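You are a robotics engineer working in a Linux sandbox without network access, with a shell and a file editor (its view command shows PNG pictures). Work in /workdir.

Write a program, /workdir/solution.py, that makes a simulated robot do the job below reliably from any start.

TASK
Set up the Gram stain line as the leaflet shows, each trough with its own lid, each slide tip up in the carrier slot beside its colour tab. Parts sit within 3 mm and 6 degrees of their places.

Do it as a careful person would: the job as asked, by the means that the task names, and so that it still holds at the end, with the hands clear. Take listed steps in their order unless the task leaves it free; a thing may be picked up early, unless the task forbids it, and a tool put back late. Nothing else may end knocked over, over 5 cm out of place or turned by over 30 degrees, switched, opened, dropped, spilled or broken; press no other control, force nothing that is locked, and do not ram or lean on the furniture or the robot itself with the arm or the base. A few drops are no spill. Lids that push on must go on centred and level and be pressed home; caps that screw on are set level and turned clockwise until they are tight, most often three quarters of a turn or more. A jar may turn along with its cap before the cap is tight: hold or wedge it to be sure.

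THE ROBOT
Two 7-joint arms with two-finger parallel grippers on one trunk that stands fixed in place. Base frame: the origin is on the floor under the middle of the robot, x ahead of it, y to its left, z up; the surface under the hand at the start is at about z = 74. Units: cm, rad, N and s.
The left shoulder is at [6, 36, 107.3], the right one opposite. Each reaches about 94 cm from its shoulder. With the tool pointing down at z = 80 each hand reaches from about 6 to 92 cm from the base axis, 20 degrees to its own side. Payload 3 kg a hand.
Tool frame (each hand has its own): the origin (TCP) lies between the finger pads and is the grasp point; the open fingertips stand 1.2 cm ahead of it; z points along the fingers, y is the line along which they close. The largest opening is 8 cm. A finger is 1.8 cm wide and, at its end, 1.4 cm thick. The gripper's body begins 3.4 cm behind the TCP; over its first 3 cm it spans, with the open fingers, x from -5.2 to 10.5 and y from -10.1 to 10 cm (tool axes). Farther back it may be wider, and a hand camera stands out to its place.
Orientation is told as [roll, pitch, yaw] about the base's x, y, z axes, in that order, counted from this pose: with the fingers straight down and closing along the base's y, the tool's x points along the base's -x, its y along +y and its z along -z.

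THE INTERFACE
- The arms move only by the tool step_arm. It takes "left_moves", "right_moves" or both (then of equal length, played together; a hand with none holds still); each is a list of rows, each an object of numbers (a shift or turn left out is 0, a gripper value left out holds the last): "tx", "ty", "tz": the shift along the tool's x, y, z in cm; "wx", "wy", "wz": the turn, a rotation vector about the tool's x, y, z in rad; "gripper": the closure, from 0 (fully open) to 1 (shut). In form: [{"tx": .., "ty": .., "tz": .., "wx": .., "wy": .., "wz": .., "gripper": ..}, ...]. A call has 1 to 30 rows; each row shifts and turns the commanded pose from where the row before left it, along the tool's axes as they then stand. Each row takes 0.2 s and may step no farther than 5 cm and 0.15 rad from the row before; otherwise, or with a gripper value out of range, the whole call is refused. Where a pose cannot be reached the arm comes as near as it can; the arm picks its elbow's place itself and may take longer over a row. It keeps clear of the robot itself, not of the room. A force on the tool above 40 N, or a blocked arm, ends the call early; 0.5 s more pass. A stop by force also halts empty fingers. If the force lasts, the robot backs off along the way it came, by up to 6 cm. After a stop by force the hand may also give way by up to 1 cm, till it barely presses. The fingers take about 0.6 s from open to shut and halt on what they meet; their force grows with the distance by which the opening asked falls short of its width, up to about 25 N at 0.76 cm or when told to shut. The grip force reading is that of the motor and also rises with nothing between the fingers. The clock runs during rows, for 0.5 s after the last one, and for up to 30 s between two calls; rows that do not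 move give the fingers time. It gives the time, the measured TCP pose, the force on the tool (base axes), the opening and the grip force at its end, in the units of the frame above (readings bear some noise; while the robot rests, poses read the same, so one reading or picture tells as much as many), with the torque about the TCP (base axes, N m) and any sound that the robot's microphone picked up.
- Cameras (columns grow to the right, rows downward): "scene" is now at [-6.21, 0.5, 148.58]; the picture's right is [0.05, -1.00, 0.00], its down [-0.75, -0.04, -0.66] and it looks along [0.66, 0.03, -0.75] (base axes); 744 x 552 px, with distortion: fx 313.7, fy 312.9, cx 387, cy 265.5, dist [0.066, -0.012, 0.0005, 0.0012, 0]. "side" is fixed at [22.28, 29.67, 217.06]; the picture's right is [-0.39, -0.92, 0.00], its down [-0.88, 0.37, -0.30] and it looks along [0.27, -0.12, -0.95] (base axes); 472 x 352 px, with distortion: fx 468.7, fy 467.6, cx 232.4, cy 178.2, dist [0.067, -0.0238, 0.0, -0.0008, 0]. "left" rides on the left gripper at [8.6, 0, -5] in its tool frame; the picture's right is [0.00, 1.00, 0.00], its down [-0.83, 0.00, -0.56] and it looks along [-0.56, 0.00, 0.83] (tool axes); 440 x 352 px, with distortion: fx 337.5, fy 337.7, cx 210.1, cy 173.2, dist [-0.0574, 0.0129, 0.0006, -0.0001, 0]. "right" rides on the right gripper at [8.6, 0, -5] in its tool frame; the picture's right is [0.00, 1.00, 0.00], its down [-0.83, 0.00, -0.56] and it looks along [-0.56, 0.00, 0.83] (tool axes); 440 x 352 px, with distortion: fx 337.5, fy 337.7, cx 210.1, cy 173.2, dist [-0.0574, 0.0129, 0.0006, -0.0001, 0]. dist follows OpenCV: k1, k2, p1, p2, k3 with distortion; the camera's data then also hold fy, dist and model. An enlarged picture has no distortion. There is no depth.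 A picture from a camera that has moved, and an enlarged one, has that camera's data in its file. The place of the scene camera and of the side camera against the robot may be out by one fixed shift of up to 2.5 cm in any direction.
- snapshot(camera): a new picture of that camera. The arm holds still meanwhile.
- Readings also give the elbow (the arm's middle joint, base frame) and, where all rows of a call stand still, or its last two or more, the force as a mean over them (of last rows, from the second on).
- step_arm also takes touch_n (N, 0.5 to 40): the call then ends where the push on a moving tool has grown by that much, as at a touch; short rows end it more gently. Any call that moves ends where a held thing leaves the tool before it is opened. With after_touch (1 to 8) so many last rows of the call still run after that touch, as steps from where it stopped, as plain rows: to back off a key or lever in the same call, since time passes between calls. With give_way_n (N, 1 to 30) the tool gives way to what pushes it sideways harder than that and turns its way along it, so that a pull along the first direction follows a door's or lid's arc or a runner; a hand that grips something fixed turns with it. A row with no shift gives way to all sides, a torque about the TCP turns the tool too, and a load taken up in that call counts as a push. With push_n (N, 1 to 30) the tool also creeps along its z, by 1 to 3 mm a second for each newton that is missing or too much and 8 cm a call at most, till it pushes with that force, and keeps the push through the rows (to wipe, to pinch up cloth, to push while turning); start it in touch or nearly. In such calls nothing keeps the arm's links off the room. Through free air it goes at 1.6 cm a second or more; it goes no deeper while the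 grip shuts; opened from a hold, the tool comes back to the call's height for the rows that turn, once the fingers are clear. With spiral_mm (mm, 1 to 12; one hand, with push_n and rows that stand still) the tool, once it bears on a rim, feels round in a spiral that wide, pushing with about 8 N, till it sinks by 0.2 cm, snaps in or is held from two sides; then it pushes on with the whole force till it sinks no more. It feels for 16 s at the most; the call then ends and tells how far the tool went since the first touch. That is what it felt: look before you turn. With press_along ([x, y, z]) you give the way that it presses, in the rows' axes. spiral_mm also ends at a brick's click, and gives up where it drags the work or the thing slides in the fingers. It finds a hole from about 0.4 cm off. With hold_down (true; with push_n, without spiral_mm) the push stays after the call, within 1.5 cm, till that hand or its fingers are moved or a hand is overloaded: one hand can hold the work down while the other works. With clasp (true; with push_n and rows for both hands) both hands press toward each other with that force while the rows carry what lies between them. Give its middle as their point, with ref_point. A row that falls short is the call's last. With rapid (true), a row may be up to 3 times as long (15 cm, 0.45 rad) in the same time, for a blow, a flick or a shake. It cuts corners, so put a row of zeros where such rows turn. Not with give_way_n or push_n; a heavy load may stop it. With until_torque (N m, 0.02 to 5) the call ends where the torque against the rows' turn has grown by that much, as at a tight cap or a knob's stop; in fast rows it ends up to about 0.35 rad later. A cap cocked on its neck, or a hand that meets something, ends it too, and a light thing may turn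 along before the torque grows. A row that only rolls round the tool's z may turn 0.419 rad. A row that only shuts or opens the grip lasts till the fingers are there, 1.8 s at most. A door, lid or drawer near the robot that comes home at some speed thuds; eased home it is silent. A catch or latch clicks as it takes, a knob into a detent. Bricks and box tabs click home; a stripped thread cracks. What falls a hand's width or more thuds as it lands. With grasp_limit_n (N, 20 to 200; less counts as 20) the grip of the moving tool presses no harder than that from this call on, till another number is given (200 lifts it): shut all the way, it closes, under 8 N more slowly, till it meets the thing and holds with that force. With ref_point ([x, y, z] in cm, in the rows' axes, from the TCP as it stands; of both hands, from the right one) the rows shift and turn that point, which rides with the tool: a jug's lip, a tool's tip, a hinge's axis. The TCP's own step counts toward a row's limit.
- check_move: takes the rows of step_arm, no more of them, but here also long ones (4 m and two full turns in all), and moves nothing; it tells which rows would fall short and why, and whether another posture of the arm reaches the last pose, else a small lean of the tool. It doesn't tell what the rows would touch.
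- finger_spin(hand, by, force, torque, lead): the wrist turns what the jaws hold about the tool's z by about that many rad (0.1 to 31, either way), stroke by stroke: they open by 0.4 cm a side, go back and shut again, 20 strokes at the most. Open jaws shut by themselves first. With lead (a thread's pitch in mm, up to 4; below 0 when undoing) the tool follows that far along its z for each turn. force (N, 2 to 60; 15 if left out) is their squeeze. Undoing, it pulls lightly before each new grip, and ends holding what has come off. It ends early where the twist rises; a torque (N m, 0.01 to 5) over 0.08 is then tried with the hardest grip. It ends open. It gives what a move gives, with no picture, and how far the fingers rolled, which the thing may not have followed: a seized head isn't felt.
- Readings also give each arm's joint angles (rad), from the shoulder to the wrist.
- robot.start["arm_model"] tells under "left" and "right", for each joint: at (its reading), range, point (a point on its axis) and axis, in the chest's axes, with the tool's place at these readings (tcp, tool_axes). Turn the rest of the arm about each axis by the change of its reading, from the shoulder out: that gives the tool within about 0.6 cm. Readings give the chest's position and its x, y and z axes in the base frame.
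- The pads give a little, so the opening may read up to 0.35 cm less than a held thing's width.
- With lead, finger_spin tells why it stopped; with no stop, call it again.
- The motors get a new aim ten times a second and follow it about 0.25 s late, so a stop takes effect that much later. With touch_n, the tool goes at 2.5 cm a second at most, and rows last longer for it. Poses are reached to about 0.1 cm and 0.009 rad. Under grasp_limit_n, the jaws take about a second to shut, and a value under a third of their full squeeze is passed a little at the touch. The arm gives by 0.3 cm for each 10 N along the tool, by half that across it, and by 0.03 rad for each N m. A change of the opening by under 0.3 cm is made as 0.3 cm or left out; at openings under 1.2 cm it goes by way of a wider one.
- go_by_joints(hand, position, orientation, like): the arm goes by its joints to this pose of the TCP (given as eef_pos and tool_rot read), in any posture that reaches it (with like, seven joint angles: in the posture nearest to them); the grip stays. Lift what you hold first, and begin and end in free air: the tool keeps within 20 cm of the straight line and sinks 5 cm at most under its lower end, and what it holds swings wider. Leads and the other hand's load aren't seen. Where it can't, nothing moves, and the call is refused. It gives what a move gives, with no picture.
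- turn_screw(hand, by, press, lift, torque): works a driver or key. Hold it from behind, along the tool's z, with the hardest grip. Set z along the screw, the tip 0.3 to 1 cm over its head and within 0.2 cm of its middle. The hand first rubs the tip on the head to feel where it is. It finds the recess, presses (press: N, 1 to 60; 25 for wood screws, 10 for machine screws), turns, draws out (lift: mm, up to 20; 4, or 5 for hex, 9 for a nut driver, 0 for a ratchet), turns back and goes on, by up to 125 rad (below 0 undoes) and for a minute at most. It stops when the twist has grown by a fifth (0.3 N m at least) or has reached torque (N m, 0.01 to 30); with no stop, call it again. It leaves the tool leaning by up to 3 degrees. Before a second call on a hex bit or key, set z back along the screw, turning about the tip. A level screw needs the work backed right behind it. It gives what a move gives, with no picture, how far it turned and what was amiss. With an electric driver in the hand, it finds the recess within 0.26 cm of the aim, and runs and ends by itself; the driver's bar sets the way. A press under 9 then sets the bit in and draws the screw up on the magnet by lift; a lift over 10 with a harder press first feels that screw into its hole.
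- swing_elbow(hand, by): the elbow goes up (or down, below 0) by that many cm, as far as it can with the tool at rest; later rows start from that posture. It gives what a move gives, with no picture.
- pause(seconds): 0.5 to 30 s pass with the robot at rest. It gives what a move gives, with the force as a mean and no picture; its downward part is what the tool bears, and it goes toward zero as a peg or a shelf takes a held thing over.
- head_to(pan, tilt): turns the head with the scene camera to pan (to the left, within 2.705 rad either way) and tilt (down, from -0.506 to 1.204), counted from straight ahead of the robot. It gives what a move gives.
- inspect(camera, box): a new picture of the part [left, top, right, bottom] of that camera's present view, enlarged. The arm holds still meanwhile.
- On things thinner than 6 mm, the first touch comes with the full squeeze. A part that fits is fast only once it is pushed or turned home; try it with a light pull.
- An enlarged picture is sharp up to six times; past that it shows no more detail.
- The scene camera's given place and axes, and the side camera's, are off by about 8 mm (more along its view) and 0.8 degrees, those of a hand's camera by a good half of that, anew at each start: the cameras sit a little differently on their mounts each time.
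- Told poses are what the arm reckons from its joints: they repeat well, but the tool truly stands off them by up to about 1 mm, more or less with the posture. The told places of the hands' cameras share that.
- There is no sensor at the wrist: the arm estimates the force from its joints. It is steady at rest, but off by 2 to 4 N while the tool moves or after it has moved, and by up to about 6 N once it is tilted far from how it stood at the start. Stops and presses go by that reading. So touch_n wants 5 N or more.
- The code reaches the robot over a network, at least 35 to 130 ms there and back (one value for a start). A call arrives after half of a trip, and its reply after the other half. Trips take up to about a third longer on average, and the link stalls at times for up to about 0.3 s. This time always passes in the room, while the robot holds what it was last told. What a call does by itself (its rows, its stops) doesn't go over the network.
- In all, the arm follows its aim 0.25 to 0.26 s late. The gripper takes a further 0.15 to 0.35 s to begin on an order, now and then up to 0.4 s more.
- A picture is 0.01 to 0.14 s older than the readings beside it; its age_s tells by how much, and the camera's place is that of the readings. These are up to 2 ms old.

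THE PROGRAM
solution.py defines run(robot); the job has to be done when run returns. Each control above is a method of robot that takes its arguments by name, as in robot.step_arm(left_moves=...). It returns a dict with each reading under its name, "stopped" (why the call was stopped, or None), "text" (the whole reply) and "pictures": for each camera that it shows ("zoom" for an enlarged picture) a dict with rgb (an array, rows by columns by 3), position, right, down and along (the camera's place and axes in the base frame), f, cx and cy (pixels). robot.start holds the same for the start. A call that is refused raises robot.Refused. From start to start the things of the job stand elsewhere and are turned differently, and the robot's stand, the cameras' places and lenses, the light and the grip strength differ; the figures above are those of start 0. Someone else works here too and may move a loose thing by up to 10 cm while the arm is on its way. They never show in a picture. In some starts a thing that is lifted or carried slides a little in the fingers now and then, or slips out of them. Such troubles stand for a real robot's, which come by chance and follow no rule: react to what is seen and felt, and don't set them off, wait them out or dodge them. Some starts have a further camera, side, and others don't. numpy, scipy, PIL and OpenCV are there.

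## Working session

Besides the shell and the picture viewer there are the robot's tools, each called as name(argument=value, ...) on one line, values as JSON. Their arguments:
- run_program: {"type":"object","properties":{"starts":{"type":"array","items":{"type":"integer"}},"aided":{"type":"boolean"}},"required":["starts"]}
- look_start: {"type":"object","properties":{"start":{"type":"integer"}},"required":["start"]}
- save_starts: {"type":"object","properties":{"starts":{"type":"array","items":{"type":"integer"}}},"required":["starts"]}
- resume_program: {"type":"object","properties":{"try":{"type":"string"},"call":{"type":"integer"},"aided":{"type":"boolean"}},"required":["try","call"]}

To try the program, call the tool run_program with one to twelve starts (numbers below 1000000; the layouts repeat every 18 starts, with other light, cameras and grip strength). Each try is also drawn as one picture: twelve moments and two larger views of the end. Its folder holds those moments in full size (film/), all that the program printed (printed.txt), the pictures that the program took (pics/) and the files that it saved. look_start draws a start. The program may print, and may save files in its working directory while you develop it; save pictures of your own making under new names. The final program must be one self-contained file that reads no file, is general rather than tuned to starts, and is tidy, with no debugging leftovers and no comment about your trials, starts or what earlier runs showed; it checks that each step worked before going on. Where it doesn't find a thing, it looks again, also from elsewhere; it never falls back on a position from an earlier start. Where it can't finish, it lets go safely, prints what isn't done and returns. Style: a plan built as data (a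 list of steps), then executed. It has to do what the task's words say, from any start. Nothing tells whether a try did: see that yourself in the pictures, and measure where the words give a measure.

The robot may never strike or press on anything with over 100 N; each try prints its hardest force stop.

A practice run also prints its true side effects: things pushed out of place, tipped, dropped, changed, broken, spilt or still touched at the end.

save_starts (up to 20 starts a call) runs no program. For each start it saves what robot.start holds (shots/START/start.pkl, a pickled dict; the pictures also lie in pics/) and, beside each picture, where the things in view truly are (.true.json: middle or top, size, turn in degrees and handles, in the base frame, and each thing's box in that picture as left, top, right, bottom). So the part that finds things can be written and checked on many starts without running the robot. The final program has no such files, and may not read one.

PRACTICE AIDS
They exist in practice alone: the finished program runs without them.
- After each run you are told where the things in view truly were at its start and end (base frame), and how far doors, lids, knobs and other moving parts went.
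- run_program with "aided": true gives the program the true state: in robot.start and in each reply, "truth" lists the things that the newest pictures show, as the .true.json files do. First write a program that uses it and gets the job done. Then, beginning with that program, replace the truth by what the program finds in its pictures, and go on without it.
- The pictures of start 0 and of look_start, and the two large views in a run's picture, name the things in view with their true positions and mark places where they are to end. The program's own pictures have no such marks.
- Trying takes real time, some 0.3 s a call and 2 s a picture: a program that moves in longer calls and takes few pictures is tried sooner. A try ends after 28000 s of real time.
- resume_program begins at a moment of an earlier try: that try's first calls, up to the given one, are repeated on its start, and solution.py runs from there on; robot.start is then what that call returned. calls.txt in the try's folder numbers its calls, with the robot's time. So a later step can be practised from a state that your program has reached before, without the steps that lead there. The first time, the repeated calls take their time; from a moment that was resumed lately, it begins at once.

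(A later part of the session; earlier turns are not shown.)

run_program(starts=[104,105,106,107,108,109,110,111,112,113,114,115])

```text
start 104: the program ran to its end; ended at 638 s after 332 calls; force stops 0; side effects: none; picture: runs/039_start104/film.png
truly, at the start (base frame, cm): purple stain trough middle [67.7, -34.9, 77.0], turned -55.0 degrees; purple trough lid middle [72.7, 51.6, 75.3], turned 76.0 degrees; brown stain trough middle [51.0, 35.3, 77.0], turned -101.0 degrees; brown trough lid middle [52.0, -29.0, 75.3], turned -79.0 degrees; white stain trough middle [66.6, -17.2, 77.0], turned -80.0 degrees; white trough lid middle [66.5, 36.4, 75.3], turned 73.0 degrees; red stain trough middle [53.5, 50.6, 77.0], turned -96.0 degrees; red trough lid middle [45.6, -16.3, 75.3], turned 169.0 degrees; drip pan middle [45.9, 23.1, 75.1], turned -174.0 degrees; slide carrier middle [45.9, 2.4, 75.7], turned -60.0 degrees; green-tipped slide middle [72.5, 6.2, 78.6], turned -90.0 degrees; pink-tipped slide middle [72.5, 23.0, 78.6], turned -90.0 degrees; blue-tipped slide middle [72.5, -5.0, 78.6], turned -90.0 degrees; yellow-tipped slide middle [72.3, 11.8, 78.6], turned -90.0 degrees; orange-tipped slide middle [72.5, 17.4, 78.6], turned -90.0 degrees; white-tipped slide middle [72.3, 0.6, 78.6], turned -90.0 degrees
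truly, at the end (base frame, cm): purple stain trough middle [60.1, 25.3, 77.5], turned -90.0 degrees; purple trough lid middle [60.1, 25.3, 81.1], turned 90.0 degrees; brown stain trough middle [60.2, 17.6, 77.5], turned -90.0 degrees; brown trough lid middle [60.2, 17.7, 81.1], turned -90.0 degrees; white stain trough middle [60.2, 10.1, 77.5], turned -90.0 degrees; white trough lid middle [60.2, 10.1, 81.1], turned 90.0 degrees; red stain trough middle [60.3, 2.5, 77.5], turned -90.0 degrees; red trough lid middle [60.2, 2.5, 81.1], turned 90.0 degrees; drip pan middle [60.3, -5.1, 75.6], turned 90.0 degrees; slide carrier middle [60.2, -5.2, 76.6], turned -90.0 degrees; green-tipped slide middle [56.5, -5.2, 79.1], turned -89.0 degrees; pink-tipped slide middle [57.9, -5.1, 79.1], turned -89.0 degrees; blue-tipped slide middle [59.4, -5.1, 79.1], turned -89.0 degrees; yellow-tipped slide middle [61.0, -5.1, 79.1], turned -90.0 degrees; orange-tipped slide middle [62.4, -5.1, 79.1], turned -90.0 degrees; white-tipped slide middle [63.9, -5.2, 79.1], turned -89.0 degrees
purple trough: the hand met something on its way down
The stain line is set up.

start 105: the program ran to its end; ended at 566 s after 313 calls; force stops 0; side effects: none; picture: runs/039_start105/film.png
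truly, at the start (base frame, cm): purple stain trough middle [59.4, -36.3, 77.0], turned -103.0 degrees; purple trough lid middle [52.9, 47.0, 75.3], turned -38.0 degrees; brown stain trough middle [42.5, 36.1, 77.0], turned -79.0 degrees; brown trough lid middle [43.9, -42.0, 75.3], turned -122.0 degrees; white stain trough middle [56.7, -26.6, 77.0], turned -67.0 degrees; white trough lid middle [57.6, 34.1, 75.3], turned -117.0 degrees; red stain trough middle [39.8, 48.2, 77.0], turned -32.0 degrees; red trough lid middle [40.0, -24.6, 75.3], turned 18.0 degrees; drip pan middle [36.3, 16.2, 75.1], turned -21.0 degrees; slide carrier middle [38.0, -9.0, 75.7], turned 24.0 degrees; green-tipped slide middle [62.5, 1.2, 78.6], turned -90.0 degrees; pink-tipped slide middle [62.5, 18.0, 78.6], turned -90.0 degrees; blue-tipped slide middle [62.6, -10.0, 78.6], turned -90.0 degrees; yellow-tipped slide middle [62.2, 6.8, 78.6], turned -90.0 degrees; orange-tipped slide middle [62.5, 12.4, 78.6], turned -90.0 degrees; white-tipped slide middle [62.3, -4.4, 78.6], turned -90.0 degrees
truly, at the end (base frame, cm): purple stain trough middle [50.2, 20.3, 77.5], turned -90.0 degrees; purple trough lid middle [50.2, 20.3, 81.1], turned -90.0 degrees; brown stain trough middle [50.2, 12.7, 77.5], turned -90.0 degrees; brown trough lid middle [50.2, 12.8, 81.1], turned -90.0 degrees; white stain trough middle [50.1, 5.1, 77.5], turned -90.0 degrees; white trough lid middle [50.1, 5.1, 81.1], turned -90.0 degrees; red stain trough middle [50.2, -2.5, 77.5], turned -90.0 degrees; red trough lid middle [50.2, -2.5, 81.1], turned -90.0 degrees; drip pan middle [50.2, -10.0, 75.6], turned -90.0 degrees; slide carrier middle [50.3, -10.1, 76.6], turned 90.0 degrees; green-tipped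 slide middle [46.5, -10.0, 79.1], turned -90.0 degrees; pink-tipped slide middle [48.0, -10.1, 79.1], turned -90.0 degrees; blue-tipped slide middle [49.5, -10.1, 79.1], turned -90.0 degrees; yellow-tipped slide middle [51.0, -10.1, 79.1], turned -91.0 degrees; orange-tipped slide middle [52.5, -10.1, 79.1], turned -90.0 degrees; white-tipped slide middle [54.0, -10.1, 79.1], turned -90.0 degrees
The stain line is set up.

start 106: the program ran to its end; ended at 598 s after 335 calls; force stops 0; side effects: none; picture: runs/039_start106/film.png
truly, at the start (base frame, cm): purple stain trough middle [65.3, -50.8, 77.0], turned 109.0 degrees; purple trough lid middle [62.8, 36.1, 75.3], turned -34.0 degrees; brown stain trough middle [42.4, 20.5, 77.0], turned 156.0 degrees; brown trough lid middle [45.0, -51.4, 75.3], turned -67.0 degrees; white stain trough middle [59.0, -37.6, 77.0], turned 166.0 degrees; white trough lid middle [60.4, 21.6, 75.3], turned 90.0 degrees; red stain trough middle [44.6, 36.1, 77.0], turned 67.0 degrees; red trough lid middle [45.1, -33.7, 75.3], turned -96.0 degrees; drip pan middle [40.7, 5.9, 75.1], turned 10.0 degrees; slide carrier middle [42.7, -17.0, 75.7], turned 1.0 degrees; green-tipped slide middle [67.6, -8.8, 78.6], turned -90.0 degrees; pink-tipped slide middle [67.5, 8.0, 78.6], turned -90.0 degrees; blue-tipped slide middle [67.6, -20.0, 78.6], turned -90.0 degrees; yellow-tipped slide middle [67.3, -3.2, 78.6], turned -90.0 degrees; orange-tipped slide middle [67.5, 2.4, 78.6], turned -90.0 degrees; white-tipped slide middle [67.3, -14.4, 78.6], turned -90.0 degrees
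truly, at the end (base frame, cm): purple stain trough middle [55.1, 10.3, 77.5], turned 90.0 degrees; purple trough lid middle [55.1, 10.3, 81.1], turned 90.0 degrees; brown stain trough middle [55.2, 2.7, 77.5], turned 90.0 degrees; brown trough lid middle [55.2, 2.7, 81.1], turned -90.0 degrees; white stain trough middle [55.2, -4.8, 77.5], turned 90.0 degrees; white trough lid middle [55.2, -4.8, 81.1], turned 91.0 degrees; red stain trough middle [55.2, -12.5, 77.5], turned 90.0 degrees; red trough lid middle [55.2, -12.5, 81.1], turned -90.0 degrees; drip pan middle [55.2, -20.0, 75.6], turned 90.0 degrees; slide carrier middle [55.1, -20.1, 76.6], turned -90.0 degrees; green-tipped slide middle [51.4, -20.0, 79.1], turned -90.0 degrees; pink-tipped slide middle [52.8, -20.0, 79.1], turned -89.0 degrees; blue-tipped slide middle [54.3, -20.1, 79.1], turned -90.0 degrees; yellow-tipped slide middle [55.8, -20.1, 79.1], turned -90.0 degrees; orange-tipped slide middle [57.3, -20.0, 79.1], turned -90.0 degrees; white-tipped slide middle [58.8, -20.1, 79.1], turned -90.0 degrees
The stain line is set up.

start 107: the program ran to its end; ended at 555 s after 312 calls; force stops 0; side effects: none; picture: runs/039_start107/film.png
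truly, at the start (base frame, cm): purple stain trough middle [59.6, -43.0, 77.0], turned -170.0 degrees; purple trough lid middle [72.3, 43.6, 75.3], turned 118.0 degrees; brown stain trough middle [49.8, 30.3, 77.0], turned -122.0 degrees; brown trough lid middle [48.4, -34.0, 75.3], turned -107.0 degrees; white stain trough middle [66.2, -25.1, 77.0], turned -120.0 degrees; white trough lid middle [74.8, 31.4, 75.3], turned -94.0 degrees; red stain trough middle [54.1, 45.7, 77.0], turned 144.0 degrees; red trough lid middle [48.8, -21.0, 75.3], turned -76.0 degrees; drip pan middle [45.9, 16.6, 75.1], turned -75.0 degrees; slide carrier middle [45.1, -3.6, 75.7], turned -11.0 degrees; green-tipped slide middle [72.5, 1.2, 78.6], turned -90.0 degrees; pink-tipped slide middle [72.5, 18.0, 78.6], turned -90.0 degrees; blue-tipped slide middle [72.6, -10.0, 78.6], turned -90.0 degrees; yellow-tipped slide middle [72.2, 6.8, 78.6], turned -90.0 degrees; orange-tipped slide middle [72.5, 12.4, 78.6], turned -90.0 degrees; white-tipped slide middle [72.3, -4.4, 78.6], turned -90.0 degrees
truly, at the end (base frame, cm): purple stain trough middle [60.2, 20.4, 77.5], turned 90.0 degrees; purple trough lid middle [60.2, 20.3, 81.1], turned 90.0 degrees; brown stain trough middle [60.2, 12.8, 77.5], turned -90.0 degrees; brown trough lid middle [60.2, 12.8, 81.1], turned -90.0 degrees; white stain trough middle [60.2, 5.1, 77.5], turned -90.0 degrees; white trough lid middle [60.2, 5.1, 81.1], turned -90.0 degrees; red stain trough middle [60.2, -2.5, 77.5], turned 90.0 degrees; red trough lid middle [60.2, -2.4, 81.1], turned -90.0 degrees; drip pan middle [60.2, -10.1, 75.6], turned -90.0 degrees; slide carrier middle [60.2, -10.1, 76.6], turned -90.0 degrees; green-tipped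 slide middle [56.5, -10.1, 79.1], turned -89.0 degrees; pink-tipped slide middle [57.9, -10.1, 79.1], turned -90.0 degrees; blue-tipped slide middle [59.5, -10.1, 79.1], turned -90.0 degrees; yellow-tipped slide middle [61.0, -10.1, 79.1], turned -90.0 degrees; orange-tipped slide middle [62.4, -10.1, 79.1], turned -90.0 degrees; white-tipped slide middle [63.9, -10.1, 79.1], turned -90.0 degrees
The stain line is set up.

start 108: the program ran to its end; ended at 602 s after 333 calls; force stops 0; side effects: none; picture: runs/039_start108/film.png
truly, at the start (base frame, cm): purple stain trough middle [70.1, -30.6, 77.0], turned 160.0 degrees; purple trough lid middle [74.0, 47.6, 75.3], turned -179.0 degrees; brown stain trough middle [47.3, 33.7, 77.0], turned -166.0 degrees; brown trough lid middle [52.3, -38.5, 75.3], turned 76.0 degrees; white stain trough middle [72.2, -17.1, 77.0], turned -51.0 degrees; white trough lid middle [59.9, 39.0, 75.3], turned 178.0 degrees; red stain trough middle [54.3, 52.5, 77.0], turned 35.0 degrees; red trough lid middle [50.8, -17.0, 75.3], turned 80.0 degrees; drip pan middle [45.9, 21.6, 75.1], turned -75.0 degrees; slide carrier middle [45.6, 10.3, 75.7], turned -177.0 degrees; green-tipped slide middle [72.5, 6.2, 78.6], turned -90.0 degrees; pink-tipped slide middle [72.5, 23.0, 78.6], turned -90.0 degrees; blue-tipped slide middle [72.5, -5.0, 78.6], turned -90.0 degrees; yellow-tipped slide middle [72.3, 11.8, 78.6], turned -90.0 degrees; orange-tipped slide middle [72.5, 17.4, 78.6], turned -90.0 degrees; white-tipped slide middle [72.3, 0.6, 78.6], turned -90.0 degrees
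truly, at the end (base frame, cm): purple stain trough middle [60.1, 25.3, 77.5], turned 90.0 degrees; purple trough lid middle [60.2, 25.2, 81.1], turned -90.0 degrees; brown stain trough middle [60.1, 17.7, 77.5], turned -90.0 degrees; brown trough lid middle [60.1, 17.7, 81.1], turned 90.0 degrees; white stain trough middle [60.2, 10.2, 77.5], turned -90.0 degrees; white trough lid middle [60.3, 10.2, 81.1], turned -90.0 degrees; red stain trough middle [60.2, 2.4, 77.5], turned 90.0 degrees; red trough lid middle [60.2, 2.4, 81.1], turned 90.0 degrees; drip pan middle [60.2, -5.1, 75.6], turned -90.0 degrees; slide carrier middle [60.2, -5.1, 76.6], turned 91.0 degrees; green-tipped slide middle [56.5, -5.2, 79.1], turned -90.0 degrees; pink-tipped slide middle [57.9, -5.1, 79.1], turned -89.0 degrees; blue-tipped slide middle [59.5, -5.1, 79.1], turned -89.0 degrees; yellow-tipped slide middle [61.0, -5.1, 79.1], turned -89.0 degrees; orange-tipped slide middle [62.5, -5.1, 79.1], turned -89.0 degrees; white-tipped slide middle [63.9, -5.1, 79.1], turned -88.0 degrees
The stain line is set up.

start 109: the program ran to its end; ended at 551 s after 314 calls; force stops 0; side effects: none; picture: runs/039_start109/film.png
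truly, at the start (base frame, cm): purple stain trough middle [61.9, -39.6, 77.0], turned 87.0 degrees; purple trough lid middle [70.9, 35.9, 75.3], turned -86.0 degrees; brown stain trough middle [54.0, 20.4, 77.0], turned -74.0 degrees; brown trough lid middle [58.9, -55.7, 75.3], turned -89.0 degrees; white stain trough middle [76.2, -34.1, 77.0], turned -143.0 degrees; white trough lid middle [76.1, 21.7, 75.3], turned 66.0 degrees; red stain trough middle [52.2, 32.8, 77.0], turned -88.0 degrees; red trough lid middle [52.7, -31.7, 75.3], turned 92.0 degrees; drip pan middle [52.4, 2.0, 75.1], turned 165.0 degrees; slide carrier middle [51.1, -16.0, 75.7], turned 16.0 degrees; green-tipped slide middle [77.5, -8.8, 78.6], turned -90.0 degrees; pink-tipped slide middle [77.5, 8.0, 78.6], turned -90.0 degrees; blue-tipped slide middle [77.5, -20.0, 78.6], turned -90.0 degrees; yellow-tipped slide middle [77.3, -3.2, 78.6], turned -90.0 degrees; orange-tipped slide middle [77.5, 2.4, 78.6], turned -90.0 degrees; white-tipped slide middle [77.3, -14.4, 78.6], turned -90.0 degrees
truly, at the end (base frame, cm): purple stain trough middle [65.3, 10.2, 77.5], turned 90.0 degrees; purple trough lid middle [65.3, 10.2, 81.1], turned -90.0 degrees; brown stain trough middle [65.2, 2.7, 77.5], turned -90.0 degrees; brown trough lid middle [65.2, 2.7, 81.1], turned -90.0 degrees; white stain trough middle [65.3, -4.9, 77.5], turned 90.0 degrees; white trough lid middle [65.3, -5.0, 81.1], turned 90.0 degrees; red stain trough middle [65.2, -12.5, 77.5], turned -90.0 degrees; red trough lid middle [65.2, -12.6, 81.1], turned 90.0 degrees; drip pan middle [65.2, -20.2, 75.6], turned -90.0 degrees; slide carrier middle [65.2, -20.1, 76.6], turned -90.0 degrees; green-tipped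 slide middle [61.5, -20.1, 79.1], turned -90.0 degrees; pink-tipped slide middle [63.0, -20.1, 79.1], turned -90.0 degrees; blue-tipped slide middle [64.5, -20.1, 79.1], turned -90.0 degrees; yellow-tipped slide middle [66.0, -20.1, 79.1], turned -90.0 degrees; orange-tipped slide middle [67.5, -20.1, 79.1], turned -90.0 degrees; white-tipped slide middle [69.0, -20.0, 79.1], turned -90.0 degrees
The stain line is set up.

start 110: the program ran to its end; ended at 613 s after 335 calls; force stops 0; side effects: none; picture: runs/039_start110/film.png
truly, at the start (base frame, cm): purple stain trough middle [76.1, -40.6, 77.0], turned -20.0 degrees; purple trough lid middle [69.9, 35.4, 75.3], turned 86.0 degrees; brown stain trough middle [53.2, 25.0, 77.0], turned -94.0 degrees; brown trough lid middle [58.2, -43.9, 75.3], turned -114.0 degrees; white stain trough middle [61.9, -31.2, 77.0], turned -106.0 degrees; white trough lid middle [68.9, 26.5, 75.3], turned -86.0 degrees; red stain trough middle [48.7, 39.8, 77.0], turned 132.0 degrees; red trough lid middle [47.5, -28.5, 75.3], turned 37.0 degrees; drip pan middle [46.1, 3.1, 75.1], turned 168.0 degrees; slide carrier middle [44.8, -13.1, 75.7], turned -1.0 degrees; green-tipped slide middle [72.5, -3.8, 78.6], turned -90.0 degrees; pink-tipped slide middle [72.5, 13.0, 78.6], turned -90.0 degrees; blue-tipped slide middle [72.6, -15.0, 78.6], turned -90.0 degrees; yellow-tipped slide middle [72.3, 1.8, 78.6], turned -90.0 degrees; orange-tipped slide middle [72.5, 7.4, 78.6], turned -90.0 degrees; white-tipped slide middle [72.3, -9.4, 78.6], turned -90.0 degrees
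truly, at the end (base frame, cm): purple stain trough middle [60.1, 15.3, 77.5], turned -90.0 degrees; purple trough lid middle [60.1, 15.4, 81.1], turned 90.0 degrees; brown stain trough middle [60.2, 7.7, 77.5], turned -90.0 degrees; brown trough lid middle [60.2, 7.7, 81.1], turned -90.0 degrees; white stain trough middle [60.2, 0.1, 77.5], turned -90.0 degrees; white trough lid middle [60.2, 0.1, 81.1], turned -90.0 degrees; red stain trough middle [60.1, -7.5, 77.5], turned 90.0 degrees; red trough lid middle [60.2, -7.5, 81.1], turned -90.0 degrees; drip pan middle [60.3, -15.1, 75.6], turned 90.0 degrees; slide carrier middle [60.2, -15.0, 76.6], turned -90.0 degrees; green-tipped slide middle [56.5, -15.1, 79.1], turned -90.0 degrees; pink-tipped slide middle [58.0, -15.0, 79.1], turned -89.0 degrees; blue-tipped slide middle [59.6, -15.0, 79.1], turned -90.0 degrees; yellow-tipped slide middle [61.0, -15.0, 79.1], turned -90.0 degrees; orange-tipped slide middle [62.5, -15.1, 79.1], turned -89.0 degrees; white-tipped slide middle [63.9, -15.0, 79.1], turned -90.0 degrees
black carrier: it slipped out of the right hand
The stain line is set up.

start 111: the program ran to its end; ended at 568 s after 313 calls; force stops 0; side effects: none; picture: runs/039_start111/film.png
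truly, at the start (base frame, cm): purple stain trough middle [67.3, -43.8, 77.0], turned -139.0 degrees; purple trough lid middle [73.4, 23.8, 75.3], turned 180.0 degrees; brown stain trough middle [43.8, 20.3, 77.0], turned -86.0 degrees; brown trough lid middle [51.6, -45.8, 75.3], turned -142.0 degrees; white stain trough middle [64.8, -31.1, 77.0], turned -88.0 degrees; white trough lid middle [61.6, 18.9, 75.3], turned -83.0 degrees; red stain trough middle [53.3, 31.4, 77.0], turned -34.0 degrees; red trough lid middle [50.8, -29.9, 75.3], turned -82.0 degrees; drip pan middle [39.6, 6.8, 75.1], turned -1.0 degrees; slide carrier middle [40.9, -18.1, 75.7], turned -33.0 degrees; green-tipped slide middle [67.6, -8.8, 78.6], turned -90.0 degrees; pink-tipped slide middle [67.5, 8.0, 78.6], turned -90.0 degrees; blue-tipped slide middle [67.6, -20.0, 78.6], turned -90.0 degrees; yellow-tipped slide middle [67.3, -3.2, 78.6], turned -90.0 degrees; orange-tipped slide middle [67.5, 2.4, 78.6], turned -90.0 degrees; white-tipped slide middle [67.3, -14.4, 78.6], turned -90.0 degrees
truly, at the end (base frame, cm): purple stain trough middle [55.1, 10.3, 77.5], turned -90.0 degrees; purple trough lid middle [55.1, 10.3, 81.1], turned -90.0 degrees; brown stain trough middle [55.2, 2.7, 77.5], turned -90.0 degrees; brown trough lid middle [55.2, 2.7, 81.1], turned -90.0 degrees; white stain trough middle [55.3, -4.8, 77.5], turned -90.0 degrees; white trough lid middle [55.3, -4.8, 81.1], turned -90.0 degrees; red stain trough middle [55.1, -12.5, 77.5], turned 90.0 degrees; red trough lid middle [55.1, -12.5, 81.1], turned -90.0 degrees; drip pan middle [55.2, -20.0, 75.6], turned -90.0 degrees; slide carrier middle [55.1, -20.1, 76.6], turned -90.0 degrees; green-tipped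 slide middle [51.4, -20.1, 79.1], turned -90.0 degrees; pink-tipped slide middle [52.9, -20.0, 79.1], turned -90.0 degrees; blue-tipped slide middle [54.3, -20.1, 79.1], turned -90.0 degrees; yellow-tipped slide middle [55.8, -20.1, 79.1], turned -90.0 degrees; orange-tipped slide middle [57.4, -20.1, 79.1], turned -90.0 degrees; white-tipped slide middle [58.9, -20.1, 79.1], turned -90.0 degrees
The stain line is set up.

start 112: the program ran to its end; ended at 1121 s after 648 calls; force stops 0; side effects: none; picture: runs/039_start112/film.png
truly, at the start (base frame, cm): purple stain trough middle [69.7, -44.6, 77.0], turned -105.0 degrees; purple trough lid middle [60.8, 35.0, 75.3], turned 14.0 degrees; brown stain trough middle [48.2, 17.7, 77.0], turned -27.0 degrees; brown trough lid middle [52.2, -42.5, 75.3], turned -94.0 degrees; white stain trough middle [68.2, -33.0, 77.0], turned -91.0 degrees; white trough lid middle [69.5, 18.4, 75.3], turned -86.0 degrees; red stain trough middle [48.0, 31.2, 77.0], turned -179.0 degrees; red trough lid middle [52.0, -32.7, 75.3], turned -95.0 degrees; drip pan middle [46.1, 3.1, 75.1], turned 104.0 degrees; slide carrier middle [47.0, -22.4, 75.7], turned -5.0 degrees; green-tipped slide middle [72.6, -8.8, 78.6], turned -90.0 degrees; pink-tipped slide middle [72.5, 8.0, 78.6], turned -90.0 degrees; blue-tipped slide middle [72.6, -20.0, 78.6], turned -90.0 degrees; yellow-tipped slide middle [72.3, -3.2, 78.6], turned -90.0 degrees; orange-tipped slide middle [72.5, 2.4, 78.6], turned -90.0 degrees; white-tipped slide middle [72.3, -14.4, 78.6], turned -90.0 degrees
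truly, at the end (base frame, cm): purple stain trough middle [60.1, 10.3, 77.5], turned -90.0 degrees; purple trough lid middle [60.1, 10.3, 81.1], turned 90.0 degrees; brown stain trough middle [60.2, 2.7, 77.5], turned -90.0 degrees; brown trough lid middle [60.1, 2.7, 81.1], turned -90.0 degrees; white stain trough middle [60.2, -4.9, 77.5], turned -90.0 degrees; white trough lid middle [60.3, -4.9, 81.1], turned -90.0 degrees; red stain trough middle [60.2, -12.5, 77.5], turned -90.0 degrees; red trough lid middle [60.3, -12.5, 81.1], turned -90.0 degrees; drip pan middle [60.3, -20.0, 75.6], turned 90.0 degrees; slide carrier middle [60.4, -20.0, 76.6], turned -90.0 degrees; green-tipped slide middle [72.6, -8.7, 78.6], turned -90.0 degrees; pink-tipped slide middle [72.6, 8.1, 78.6], turned -90.0 degrees; blue-tipped slide middle [72.6, -20.0, 78.6], turned -90.0 degrees; yellow-tipped slide middle [72.3, -3.2, 78.6], turned -90.0 degrees; orange-tipped slide middle [72.6, 2.4, 78.6], turned -90.0 degrees; white-tipped slide middle [64.1, -20.0, 79.1], turned -90.0 degrees
de: matmul: Input operand 1 has a mismatch in its core dimension 0, with gufunc signature (n?,k),(k,m?)->(n?,m?) (size 3 is different from 0)
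yellow slide: it does not go into its place
yellow slide: matmul: Input operand 1 has a mismatch in its core dimension 0, with gufunc signature (n?,k),(k,m?)->(n?,m?) (size 3 is different from 0)
blue slide: it does not go into its place
blue slide: matmul: Input operand 1 has a mismatch in its core dimension 0, with gufunc signature (n?,k),(k,m?)->(n?,m?) (size 3 is different from 0)
pink slide: it does not go into its place
pink slide: matmul: Input operand 1 has a mismatch in its core dimension 0, with gufunc signature (n?,k),(k,m?)->(n?,m?) (size 3 is different from 0)
green slide: it does not go into its place
green slide: matmul: Input operand 1 has a mismatch in its core dimension 0, with gufunc signature (n?,k),(k,m?)->(n?,m?) (size 3 is different from 0)
orange slide: matmul: Input operand 1 has a mismatch in its core dimension 0, with gufunc signature (n?,k),(k,m?)->(n?,m?) (size 3 is different from 0)
yellow slide: matmul: Input operand 1 has a mismatch in its core dimension 0, with gufunc signature (n?,k),(k,m?)->(n?,m?) (size 3 is different from 0)
blue slide: matmul: Input operand 1 has a mismatch in its core dimension 0, with gufunc signature (n?,k),(k,m?)->(n?,m?) (size 3 is different from 0)
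pink slide: matmul: Input operand 1 has a mismatch in its core dimension 0, with gufunc signature (n?,k),(k,m?)->(n?,m?) (size 3 is different from 0)
green slide: matmul: Input operand 1 has a mismatch in its core dimension 0, with gufunc signature (n?,k),(k,m?)->(n?,m?) (size 3 is different from 0)
orange slide: matmul: Input operand 1 has a mismatch in its core dimension 0, with gufunc signature (n?,k),(k,m?)->(n?,m?) (size 3 is different from 0)
yellow slide: matmul: Input operand 1 has a mismatch in its core dimension 0, with gufunc signature (n?,k),(k,m?)->(n?,m?) (size 3 is different from 0)
blue slide: matmul: Input operand 1 has a mismatch in its core dimension 0, with gufunc signature (n?,k),(k,m?)->(n?,m?) (size 3 is different from 0)
pink slide: matmul: Input operand 1 has a mismatch in its core dimension 0, with gufunc signature (n?,k),(k,m?)->(n?,m?) (size 3 is different from 0)
green slide: matmul: Input operand 1 has a mismatch in its core dimension 0, with gufunc signature (n?,k),(k,m?)->(n?,m?) (size 3 is different from 0)
Not done: orange slide, yellow slide, blue slide, pink slide, green slide

start 113: the program ran to its end; ended at 577 s after 329 calls; force stops 0; side effects: none; picture: runs/039_start113/film.png
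truly, at the start (base frame, cm): purple stain trough middle [75.6, -47.7, 77.0], turned -104.0 degrees; purple trough lid middle [81.9, 39.9, 75.3], turned -57.0 degrees; brown stain trough middle [54.2, 24.9, 77.0], turned 51.0 degrees; brown trough lid middle [57.5, -47.9, 75.3], turned -1.0 degrees; white stain trough middle [71.5, -36.1, 77.0], turned -77.0 degrees; white trough lid middle [72.5, 20.6, 75.3], turned -103.0 degrees; red stain trough middle [56.5, 42.3, 77.0], turned -35.0 degrees; red trough lid middle [51.2, -33.3, 75.3], turned -159.0 degrees; drip pan middle [50.9, 10.4, 75.1], turned 15.0 degrees; slide carrier middle [51.9, -7.6, 75.7], turned 1.0 degrees; green-tipped slide middle [77.6, -8.8, 78.6], turned -90.0 degrees; pink-tipped slide middle [77.5, 8.0, 78.6], turned -90.0 degrees; blue-tipped slide middle [77.6, -20.0, 78.6], turned -90.0 degrees; yellow-tipped slide middle [77.3, -3.2, 78.6], turned -90.0 degrees; orange-tipped slide middle [77.5, 2.4, 78.6], turned -90.0 degrees; white-tipped slide middle [77.3, -14.4, 78.6], turned -90.0 degrees
truly, at the end (base frame, cm): purple stain trough middle [65.1, 10.3, 77.5], turned -90.0 degrees; purple trough lid middle [65.1, 10.3, 81.1], turned -90.0 degrees; brown stain trough middle [65.2, 2.8, 77.5], turned 90.0 degrees; brown trough lid middle [65.2, 2.8, 81.1], turned -90.0 degrees; white stain trough middle [65.1, -4.9, 77.5], turned -90.0 degrees; white trough lid middle [65.1, -4.8, 81.1], turned -90.0 degrees; red stain trough middle [65.2, -12.5, 77.5], turned -90.0 degrees; red trough lid middle [65.2, -12.5, 81.1], turned 90.0 degrees; drip pan middle [65.2, -20.0, 75.6], turned 90.0 degrees; slide carrier middle [65.2, -20.1, 76.6], turned -90.0 degrees; green-tipped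 slide middle [61.4, -20.1, 79.1], turned -90.0 degrees; pink-tipped slide middle [63.0, -20.1, 79.1], turned -90.0 degrees; blue-tipped slide middle [64.4, -20.1, 79.1], turned -91.0 degrees; yellow-tipped slide middle [65.9, -20.1, 79.1], turned -90.0 degrees; orange-tipped slide middle [67.4, -20.1, 79.1], turned -90.0 degrees; white-tipped slide middle [68.9, -20.1, 79.1], turned -90.0 degrees
red lid: the fingers did not close on it
The stain line is set up.

start 114: the program ran to its end; ended at 696 s after 361 calls; force stops 0; side effects: none; picture: runs/039_start114/film.png
truly, at the start (base frame, cm): purple stain trough middle [78.1, -32.7, 77.0], turned 65.0 degrees; purple trough lid middle [84.1, 47.6, 75.3], turned 116.0 degrees; brown stain trough middle [59.0, 34.4, 77.0], turned -82.0 degrees; brown trough lid middle [62.3, -28.6, 75.3], turned -87.0 degrees; white stain trough middle [76.9, -21.2, 77.0], turned -74.0 degrees; white trough lid middle [81.4, 34.5, 75.3], turned 33.0 degrees; red stain trough middle [60.5, 45.8, 77.0], turned -180.0 degrees; red trough lid middle [58.8, -19.0, 75.3], turned -118.0 degrees; drip pan middle [54.2, 14.7, 75.1], turned 0.0 degrees; slide carrier middle [55.7, -3.5, 75.7], turned 7.0 degrees; green-tipped slide middle [82.5, 6.2, 78.6], turned -90.0 degrees; pink-tipped slide middle [82.5, 23.0, 78.6], turned -90.0 degrees; blue-tipped slide middle [82.5, -5.0, 78.6], turned -90.0 degrees; yellow-tipped slide middle [82.2, 11.8, 78.6], turned -90.0 degrees; orange-tipped slide middle [82.5, 17.4, 78.6], turned -90.0 degrees; white-tipped slide middle [82.3, 0.6, 78.6], turned -90.0 degrees
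truly, at the end (base frame, cm): purple stain trough middle [70.1, 25.3, 77.5], turned 90.0 degrees; purple trough lid middle [70.1, 25.3, 81.1], turned 90.0 degrees; brown stain trough middle [70.1, 17.8, 77.5], turned -90.0 degrees; brown trough lid middle [70.1, 17.9, 81.1], turned -90.0 degrees; white stain trough middle [70.2, 10.2, 77.5], turned -90.0 degrees; white trough lid middle [70.2, 10.2, 81.1], turned 90.0 degrees; red stain trough middle [70.2, 2.6, 77.5], turned -90.0 degrees; red trough lid middle [70.2, 2.6, 81.1], turned -90.0 degrees; drip pan middle [70.2, -5.1, 75.6], turned 90.0 degrees; slide carrier middle [70.1, -5.2, 76.6], turned -90.0 degrees; green-tipped slide middle [66.5, -5.2, 79.1], turned -90.0 degrees; pink-tipped slide middle [68.0, -5.2, 79.1], turned -91.0 degrees; blue-tipped slide middle [69.5, -5.2, 79.1], turned -90.0 degrees; yellow-tipped slide middle [70.9, -5.1, 79.1], turned -90.0 degrees; orange-tipped slide middle [72.4, -5.1, 79.1], turned -90.0 degrees; white-tipped slide middle [73.9, -5.2, 79.1], turned -90.0 degrees
teal drip pan: the fingers did not close on it
The stain line is set up.

start 115: the program ran to its end; ended at 616 s after 347 calls; force stops 0; side effects: none; picture: runs/039_start115/film.png
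truly, at the start (base frame, cm): purple stain trough middle [65.0, -38.9, 77.0], turned 120.0 degrees; purple trough lid middle [51.6, 42.8, 75.3], turned -7.0 degrees; brown stain trough middle [47.2, 29.6, 77.0], turned -82.0 degrees; brown trough lid middle [42.0, -39.9, 75.3], turned 136.0 degrees; white stain trough middle [57.6, -23.7, 77.0], turned -96.0 degrees; white trough lid middle [60.5, 29.5, 75.3], turned 62.0 degrees; red stain trough middle [37.1, 43.2, 77.0], turned -88.0 degrees; red trough lid middle [38.4, -25.9, 75.3], turned 156.0 degrees; drip pan middle [37.0, 6.4, 75.1], turned 176.0 degrees; slide carrier middle [36.3, -12.6, 75.7], turned 70.0 degrees; green-tipped slide middle [62.5, 1.2, 78.6], turned -90.0 degrees; pink-tipped slide middle [62.5, 18.0, 78.6], turned -90.0 degrees; blue-tipped slide middle [62.6, -10.0, 78.6], turned -90.0 degrees; yellow-tipped slide middle [62.2, 6.8, 78.6], turned -90.0 degrees; orange-tipped slide middle [62.5, 12.4, 78.6], turned -90.0 degrees; white-tipped slide middle [62.3, -4.4, 78.6], turned -90.0 degrees
truly, at the end (base frame, cm): purple stain trough middle [50.2, 20.3, 77.5], turned 90.0 degrees; purple trough lid middle [50.2, 20.3, 81.1], turned 90.0 degrees; brown stain trough middle [50.1, 12.7, 77.5], turned -90.0 degrees; brown trough lid middle [50.1, 12.6, 81.1], turned 90.0 degrees; white stain trough middle [50.3, 5.1, 77.5], turned -90.0 degrees; white trough lid middle [50.3, 5.1, 81.1], turned 90.0 degrees; red stain trough middle [50.2, -2.5, 77.5], turned -90.0 degrees; red trough lid middle [50.2, -2.5, 81.1], turned 90.0 degrees; drip pan middle [50.2, -10.1, 75.6], turned 90.0 degrees; slide carrier middle [50.2, -10.1, 76.6], turned 90.0 degrees; green-tipped slide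 middle [46.4, -10.1, 79.1], turned -90.0 degrees; pink-tipped slide middle [47.9, -10.1, 79.1], turned -90.0 degrees; blue-tipped slide middle [49.4, -10.2, 79.1], turned -90.0 degrees; yellow-tipped slide middle [51.0, -10.2, 79.1], turned -89.0 degrees; orange-tipped slide middle [52.4, -10.1, 79.1], turned -90.0 degrees; white-tipped slide middle [54.0, -10.1, 79.1], turned -90.0 degrees
red trough: it slipped out of the left hand
The stain line is set up.
```

```bash
cd /workdir && cut -c1-140 runs/039_start112/printed.txt | head -20; ls runs/039_start112 runs/039_start112/pics | head -30; ls runs/039_start112/pics | wc -l; sed -n 205,300p runs/039_start112/calls.txt | awk '{printf "%s:%s:%s ", $1,$2,$4} END {print ""}'
```

```text
orange slide: it does not go into its place
orange slide: matmul: Input operand 1 has a mismatch in its core dimension 0, with gufunc signature (n?,k),(k,m?)->(n?,m?) (size 3 is differ
yellow slide: it does not go into its place
yellow slide: matmul: Input operand 1 has a mismatch in its core dimension 0, with gufunc signature (n?,k),(k,m?)->(n?,m?) (size 3 is differ
blue slide: it does not go into its place
blue slide: matmul: Input operand 1 has a mismatch in its core dimension 0, with gufunc signature (n?,k),(k,m?)->(n?,m?) (size 3 is differen
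pink slide: it does not go into its place
pink slide: matmul: Input operand 1 has a mismatch in its core dimension 0, with gufunc signature (n?,k),(k,m?)->(n?,m?) (size 3 is differen
green slide: it does not go into its place
green slide: matmul: Input operand 1 has a mismatch in its core dimension 0, with gufunc signature (n?,k),(k,m?)->(n?,m?) (size 3 is differe
orange slide: matmul: Input operand 1 has a mismatch in its core dimension 0, with gufunc signature (n?,k),(k,m?)->(n?,m?) (size 3 is differ
yellow slide: matmul: Input operand 1 has a mismatch in its core dimension 0, with gufunc signature (n?,k),(k,m?)->(n?,m?) (size 3 is differ
blue slide: matmul: Input operand 1 has a mismatch in its core dimension 0, with gufunc signature (n?,k),(k,m?)->(n?,m?) (size 3 is differen
pink slide: matmul: Input operand 1 has a mismatch in its core dimension 0, with gufunc signature (n?,k),(k,m?)->(n?,m?) (size 3 is differen
green slide: matmul: Input operand 1 has a mismatch in its core dimension 0, with gufunc signature (n?,k),(k,m?)->(n?,m?) (size 3 is differe
orange slide: matmul: Input operand 1 has a mismatch in its core dimension 0, with gufunc signature (n?,k),(k,m?)->(n?,m?) (size 3 is differ
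yellow slide: matmul: Input operand 1 has a mismatch in its core dimension 0, with gufunc signature (n?,k),(k,m?)->(n?,m?) (size 3 is differ
blue slide: matmul: Input operand 1 has a mismatch in its core dimension 0, with gufunc signature (n?,k),(k,m?)->(n?,m?) (size 3 is differen
pink slide: matmul: Input operand 1 has a mismatch in its core dimension 0, with gufunc signature (n?,k),(k,m?)->(n?,m?) (size 3 is differen
green slide: matmul: Input operand 1 has a mismatch in its core dimension 0, with gufunc signature (n?,k),(k,m?)->(n?,m?) (size 3 is differe
runs/039_start112:
calls.txt
film
film.png
pics
printed.txt
solution.py

runs/039_start112/pics:
000_left.json
000_left.png
000_right.json
000_right.png
000_scene.json
000_scene.png
000_side.json
000_side.png
006_scene.json
006_scene.png
007_zoom.json
007_zoom.png
009_scene.json
009_scene.png
012_left.json
012_left.png
016_left.json
016_left.png
019_left.json
019_left.png
023_left.json
406
205:359.2:snapshot 206:361.7:step_arm 207:361.8:snapshot 208:366.0:step_arm 209:367.7:step_arm 210:369.7:step_arm 211:369.8:snapshot 212:370.8:check_move 213:373.0:step_arm 214:373.2:check_move 215:373.3:snapshot 216:377.6:step_arm 217:379.2:step_arm 218:379.3:snapshot 219:382.3:step_arm 220:382.4:snapshot 221:383.9:step_arm 222:384.0:snapshot 223:389.5:step_arm 224:390.6:step_arm 225:392.6:step_arm 226:392.7:snapshot 227:393.7:check_move 228:396.1:step_arm 229:396.5:check_move 230:396.6:snapshot 231:400.6:step_arm 232:402.2:step_arm 233:402.3:snapshot 234:406.4:step_arm 235:406.5:snapshot 236:409.6:step_arm 237:409.7:snapshot 238:412.4:step_arm 239:413.8:step_arm 240:413.9:snapshot 241:416.6:step_arm 242:418.0:step_arm 243:418.1:snapshot 244:421.1:step_arm 245:422.5:step_arm 246:422.6:snapshot 247:425.5:step_arm 248:426.9:step_arm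 249:426.9:snapshot 250:429.8:step_arm 251:431.2:step_arm 252:431.3:snapshot 253:434.1:step_arm 254:435.5:step_arm 255:435.6:snapshot 256:438.4:step_arm 257:439.8:step_arm 258:439.9:snapshot 259:442.6:step_arm 260:444.0:step_arm 261:447.7:step_arm 262:447.8:snapshot 263:452.2:step_arm 264:453.9:step_arm 265:455.0:step_arm 266:457.0:step_arm 267:461.3:step_arm 268:462.7:swing_elbow 269:462.8:check_move 270:469.4:step_arm 271:469.6:snapshot 272:469.7:check_move 273:473.1:step_arm 274:473.2:snapshot 275:473.3:check_move 276:476.9:step_arm 277:477.0:snapshot 278:477.1:check_move 279:480.6:step_arm 280:480.6:snapshot 281:486.9:step_arm 282:488.4:swing_elbow 283:488.7:check_move 284:492.9:step_arm 285:493.2:check_move 286:493.3:snapshot 287:497.5:step_arm 288:498.9:step_arm 289:499.0:snapshot 290:502.7:step_arm 291:502.8:snapshot 292:505.9:step_arm 293:506.0:snapshot 294:508.8:step_arm 295:510.1:step_arm 296:510.2:snapshot 297:512.9:step_arm 298:514.3:step_arm 299:514.4:snapshot 300:517.2:step_arm 
```

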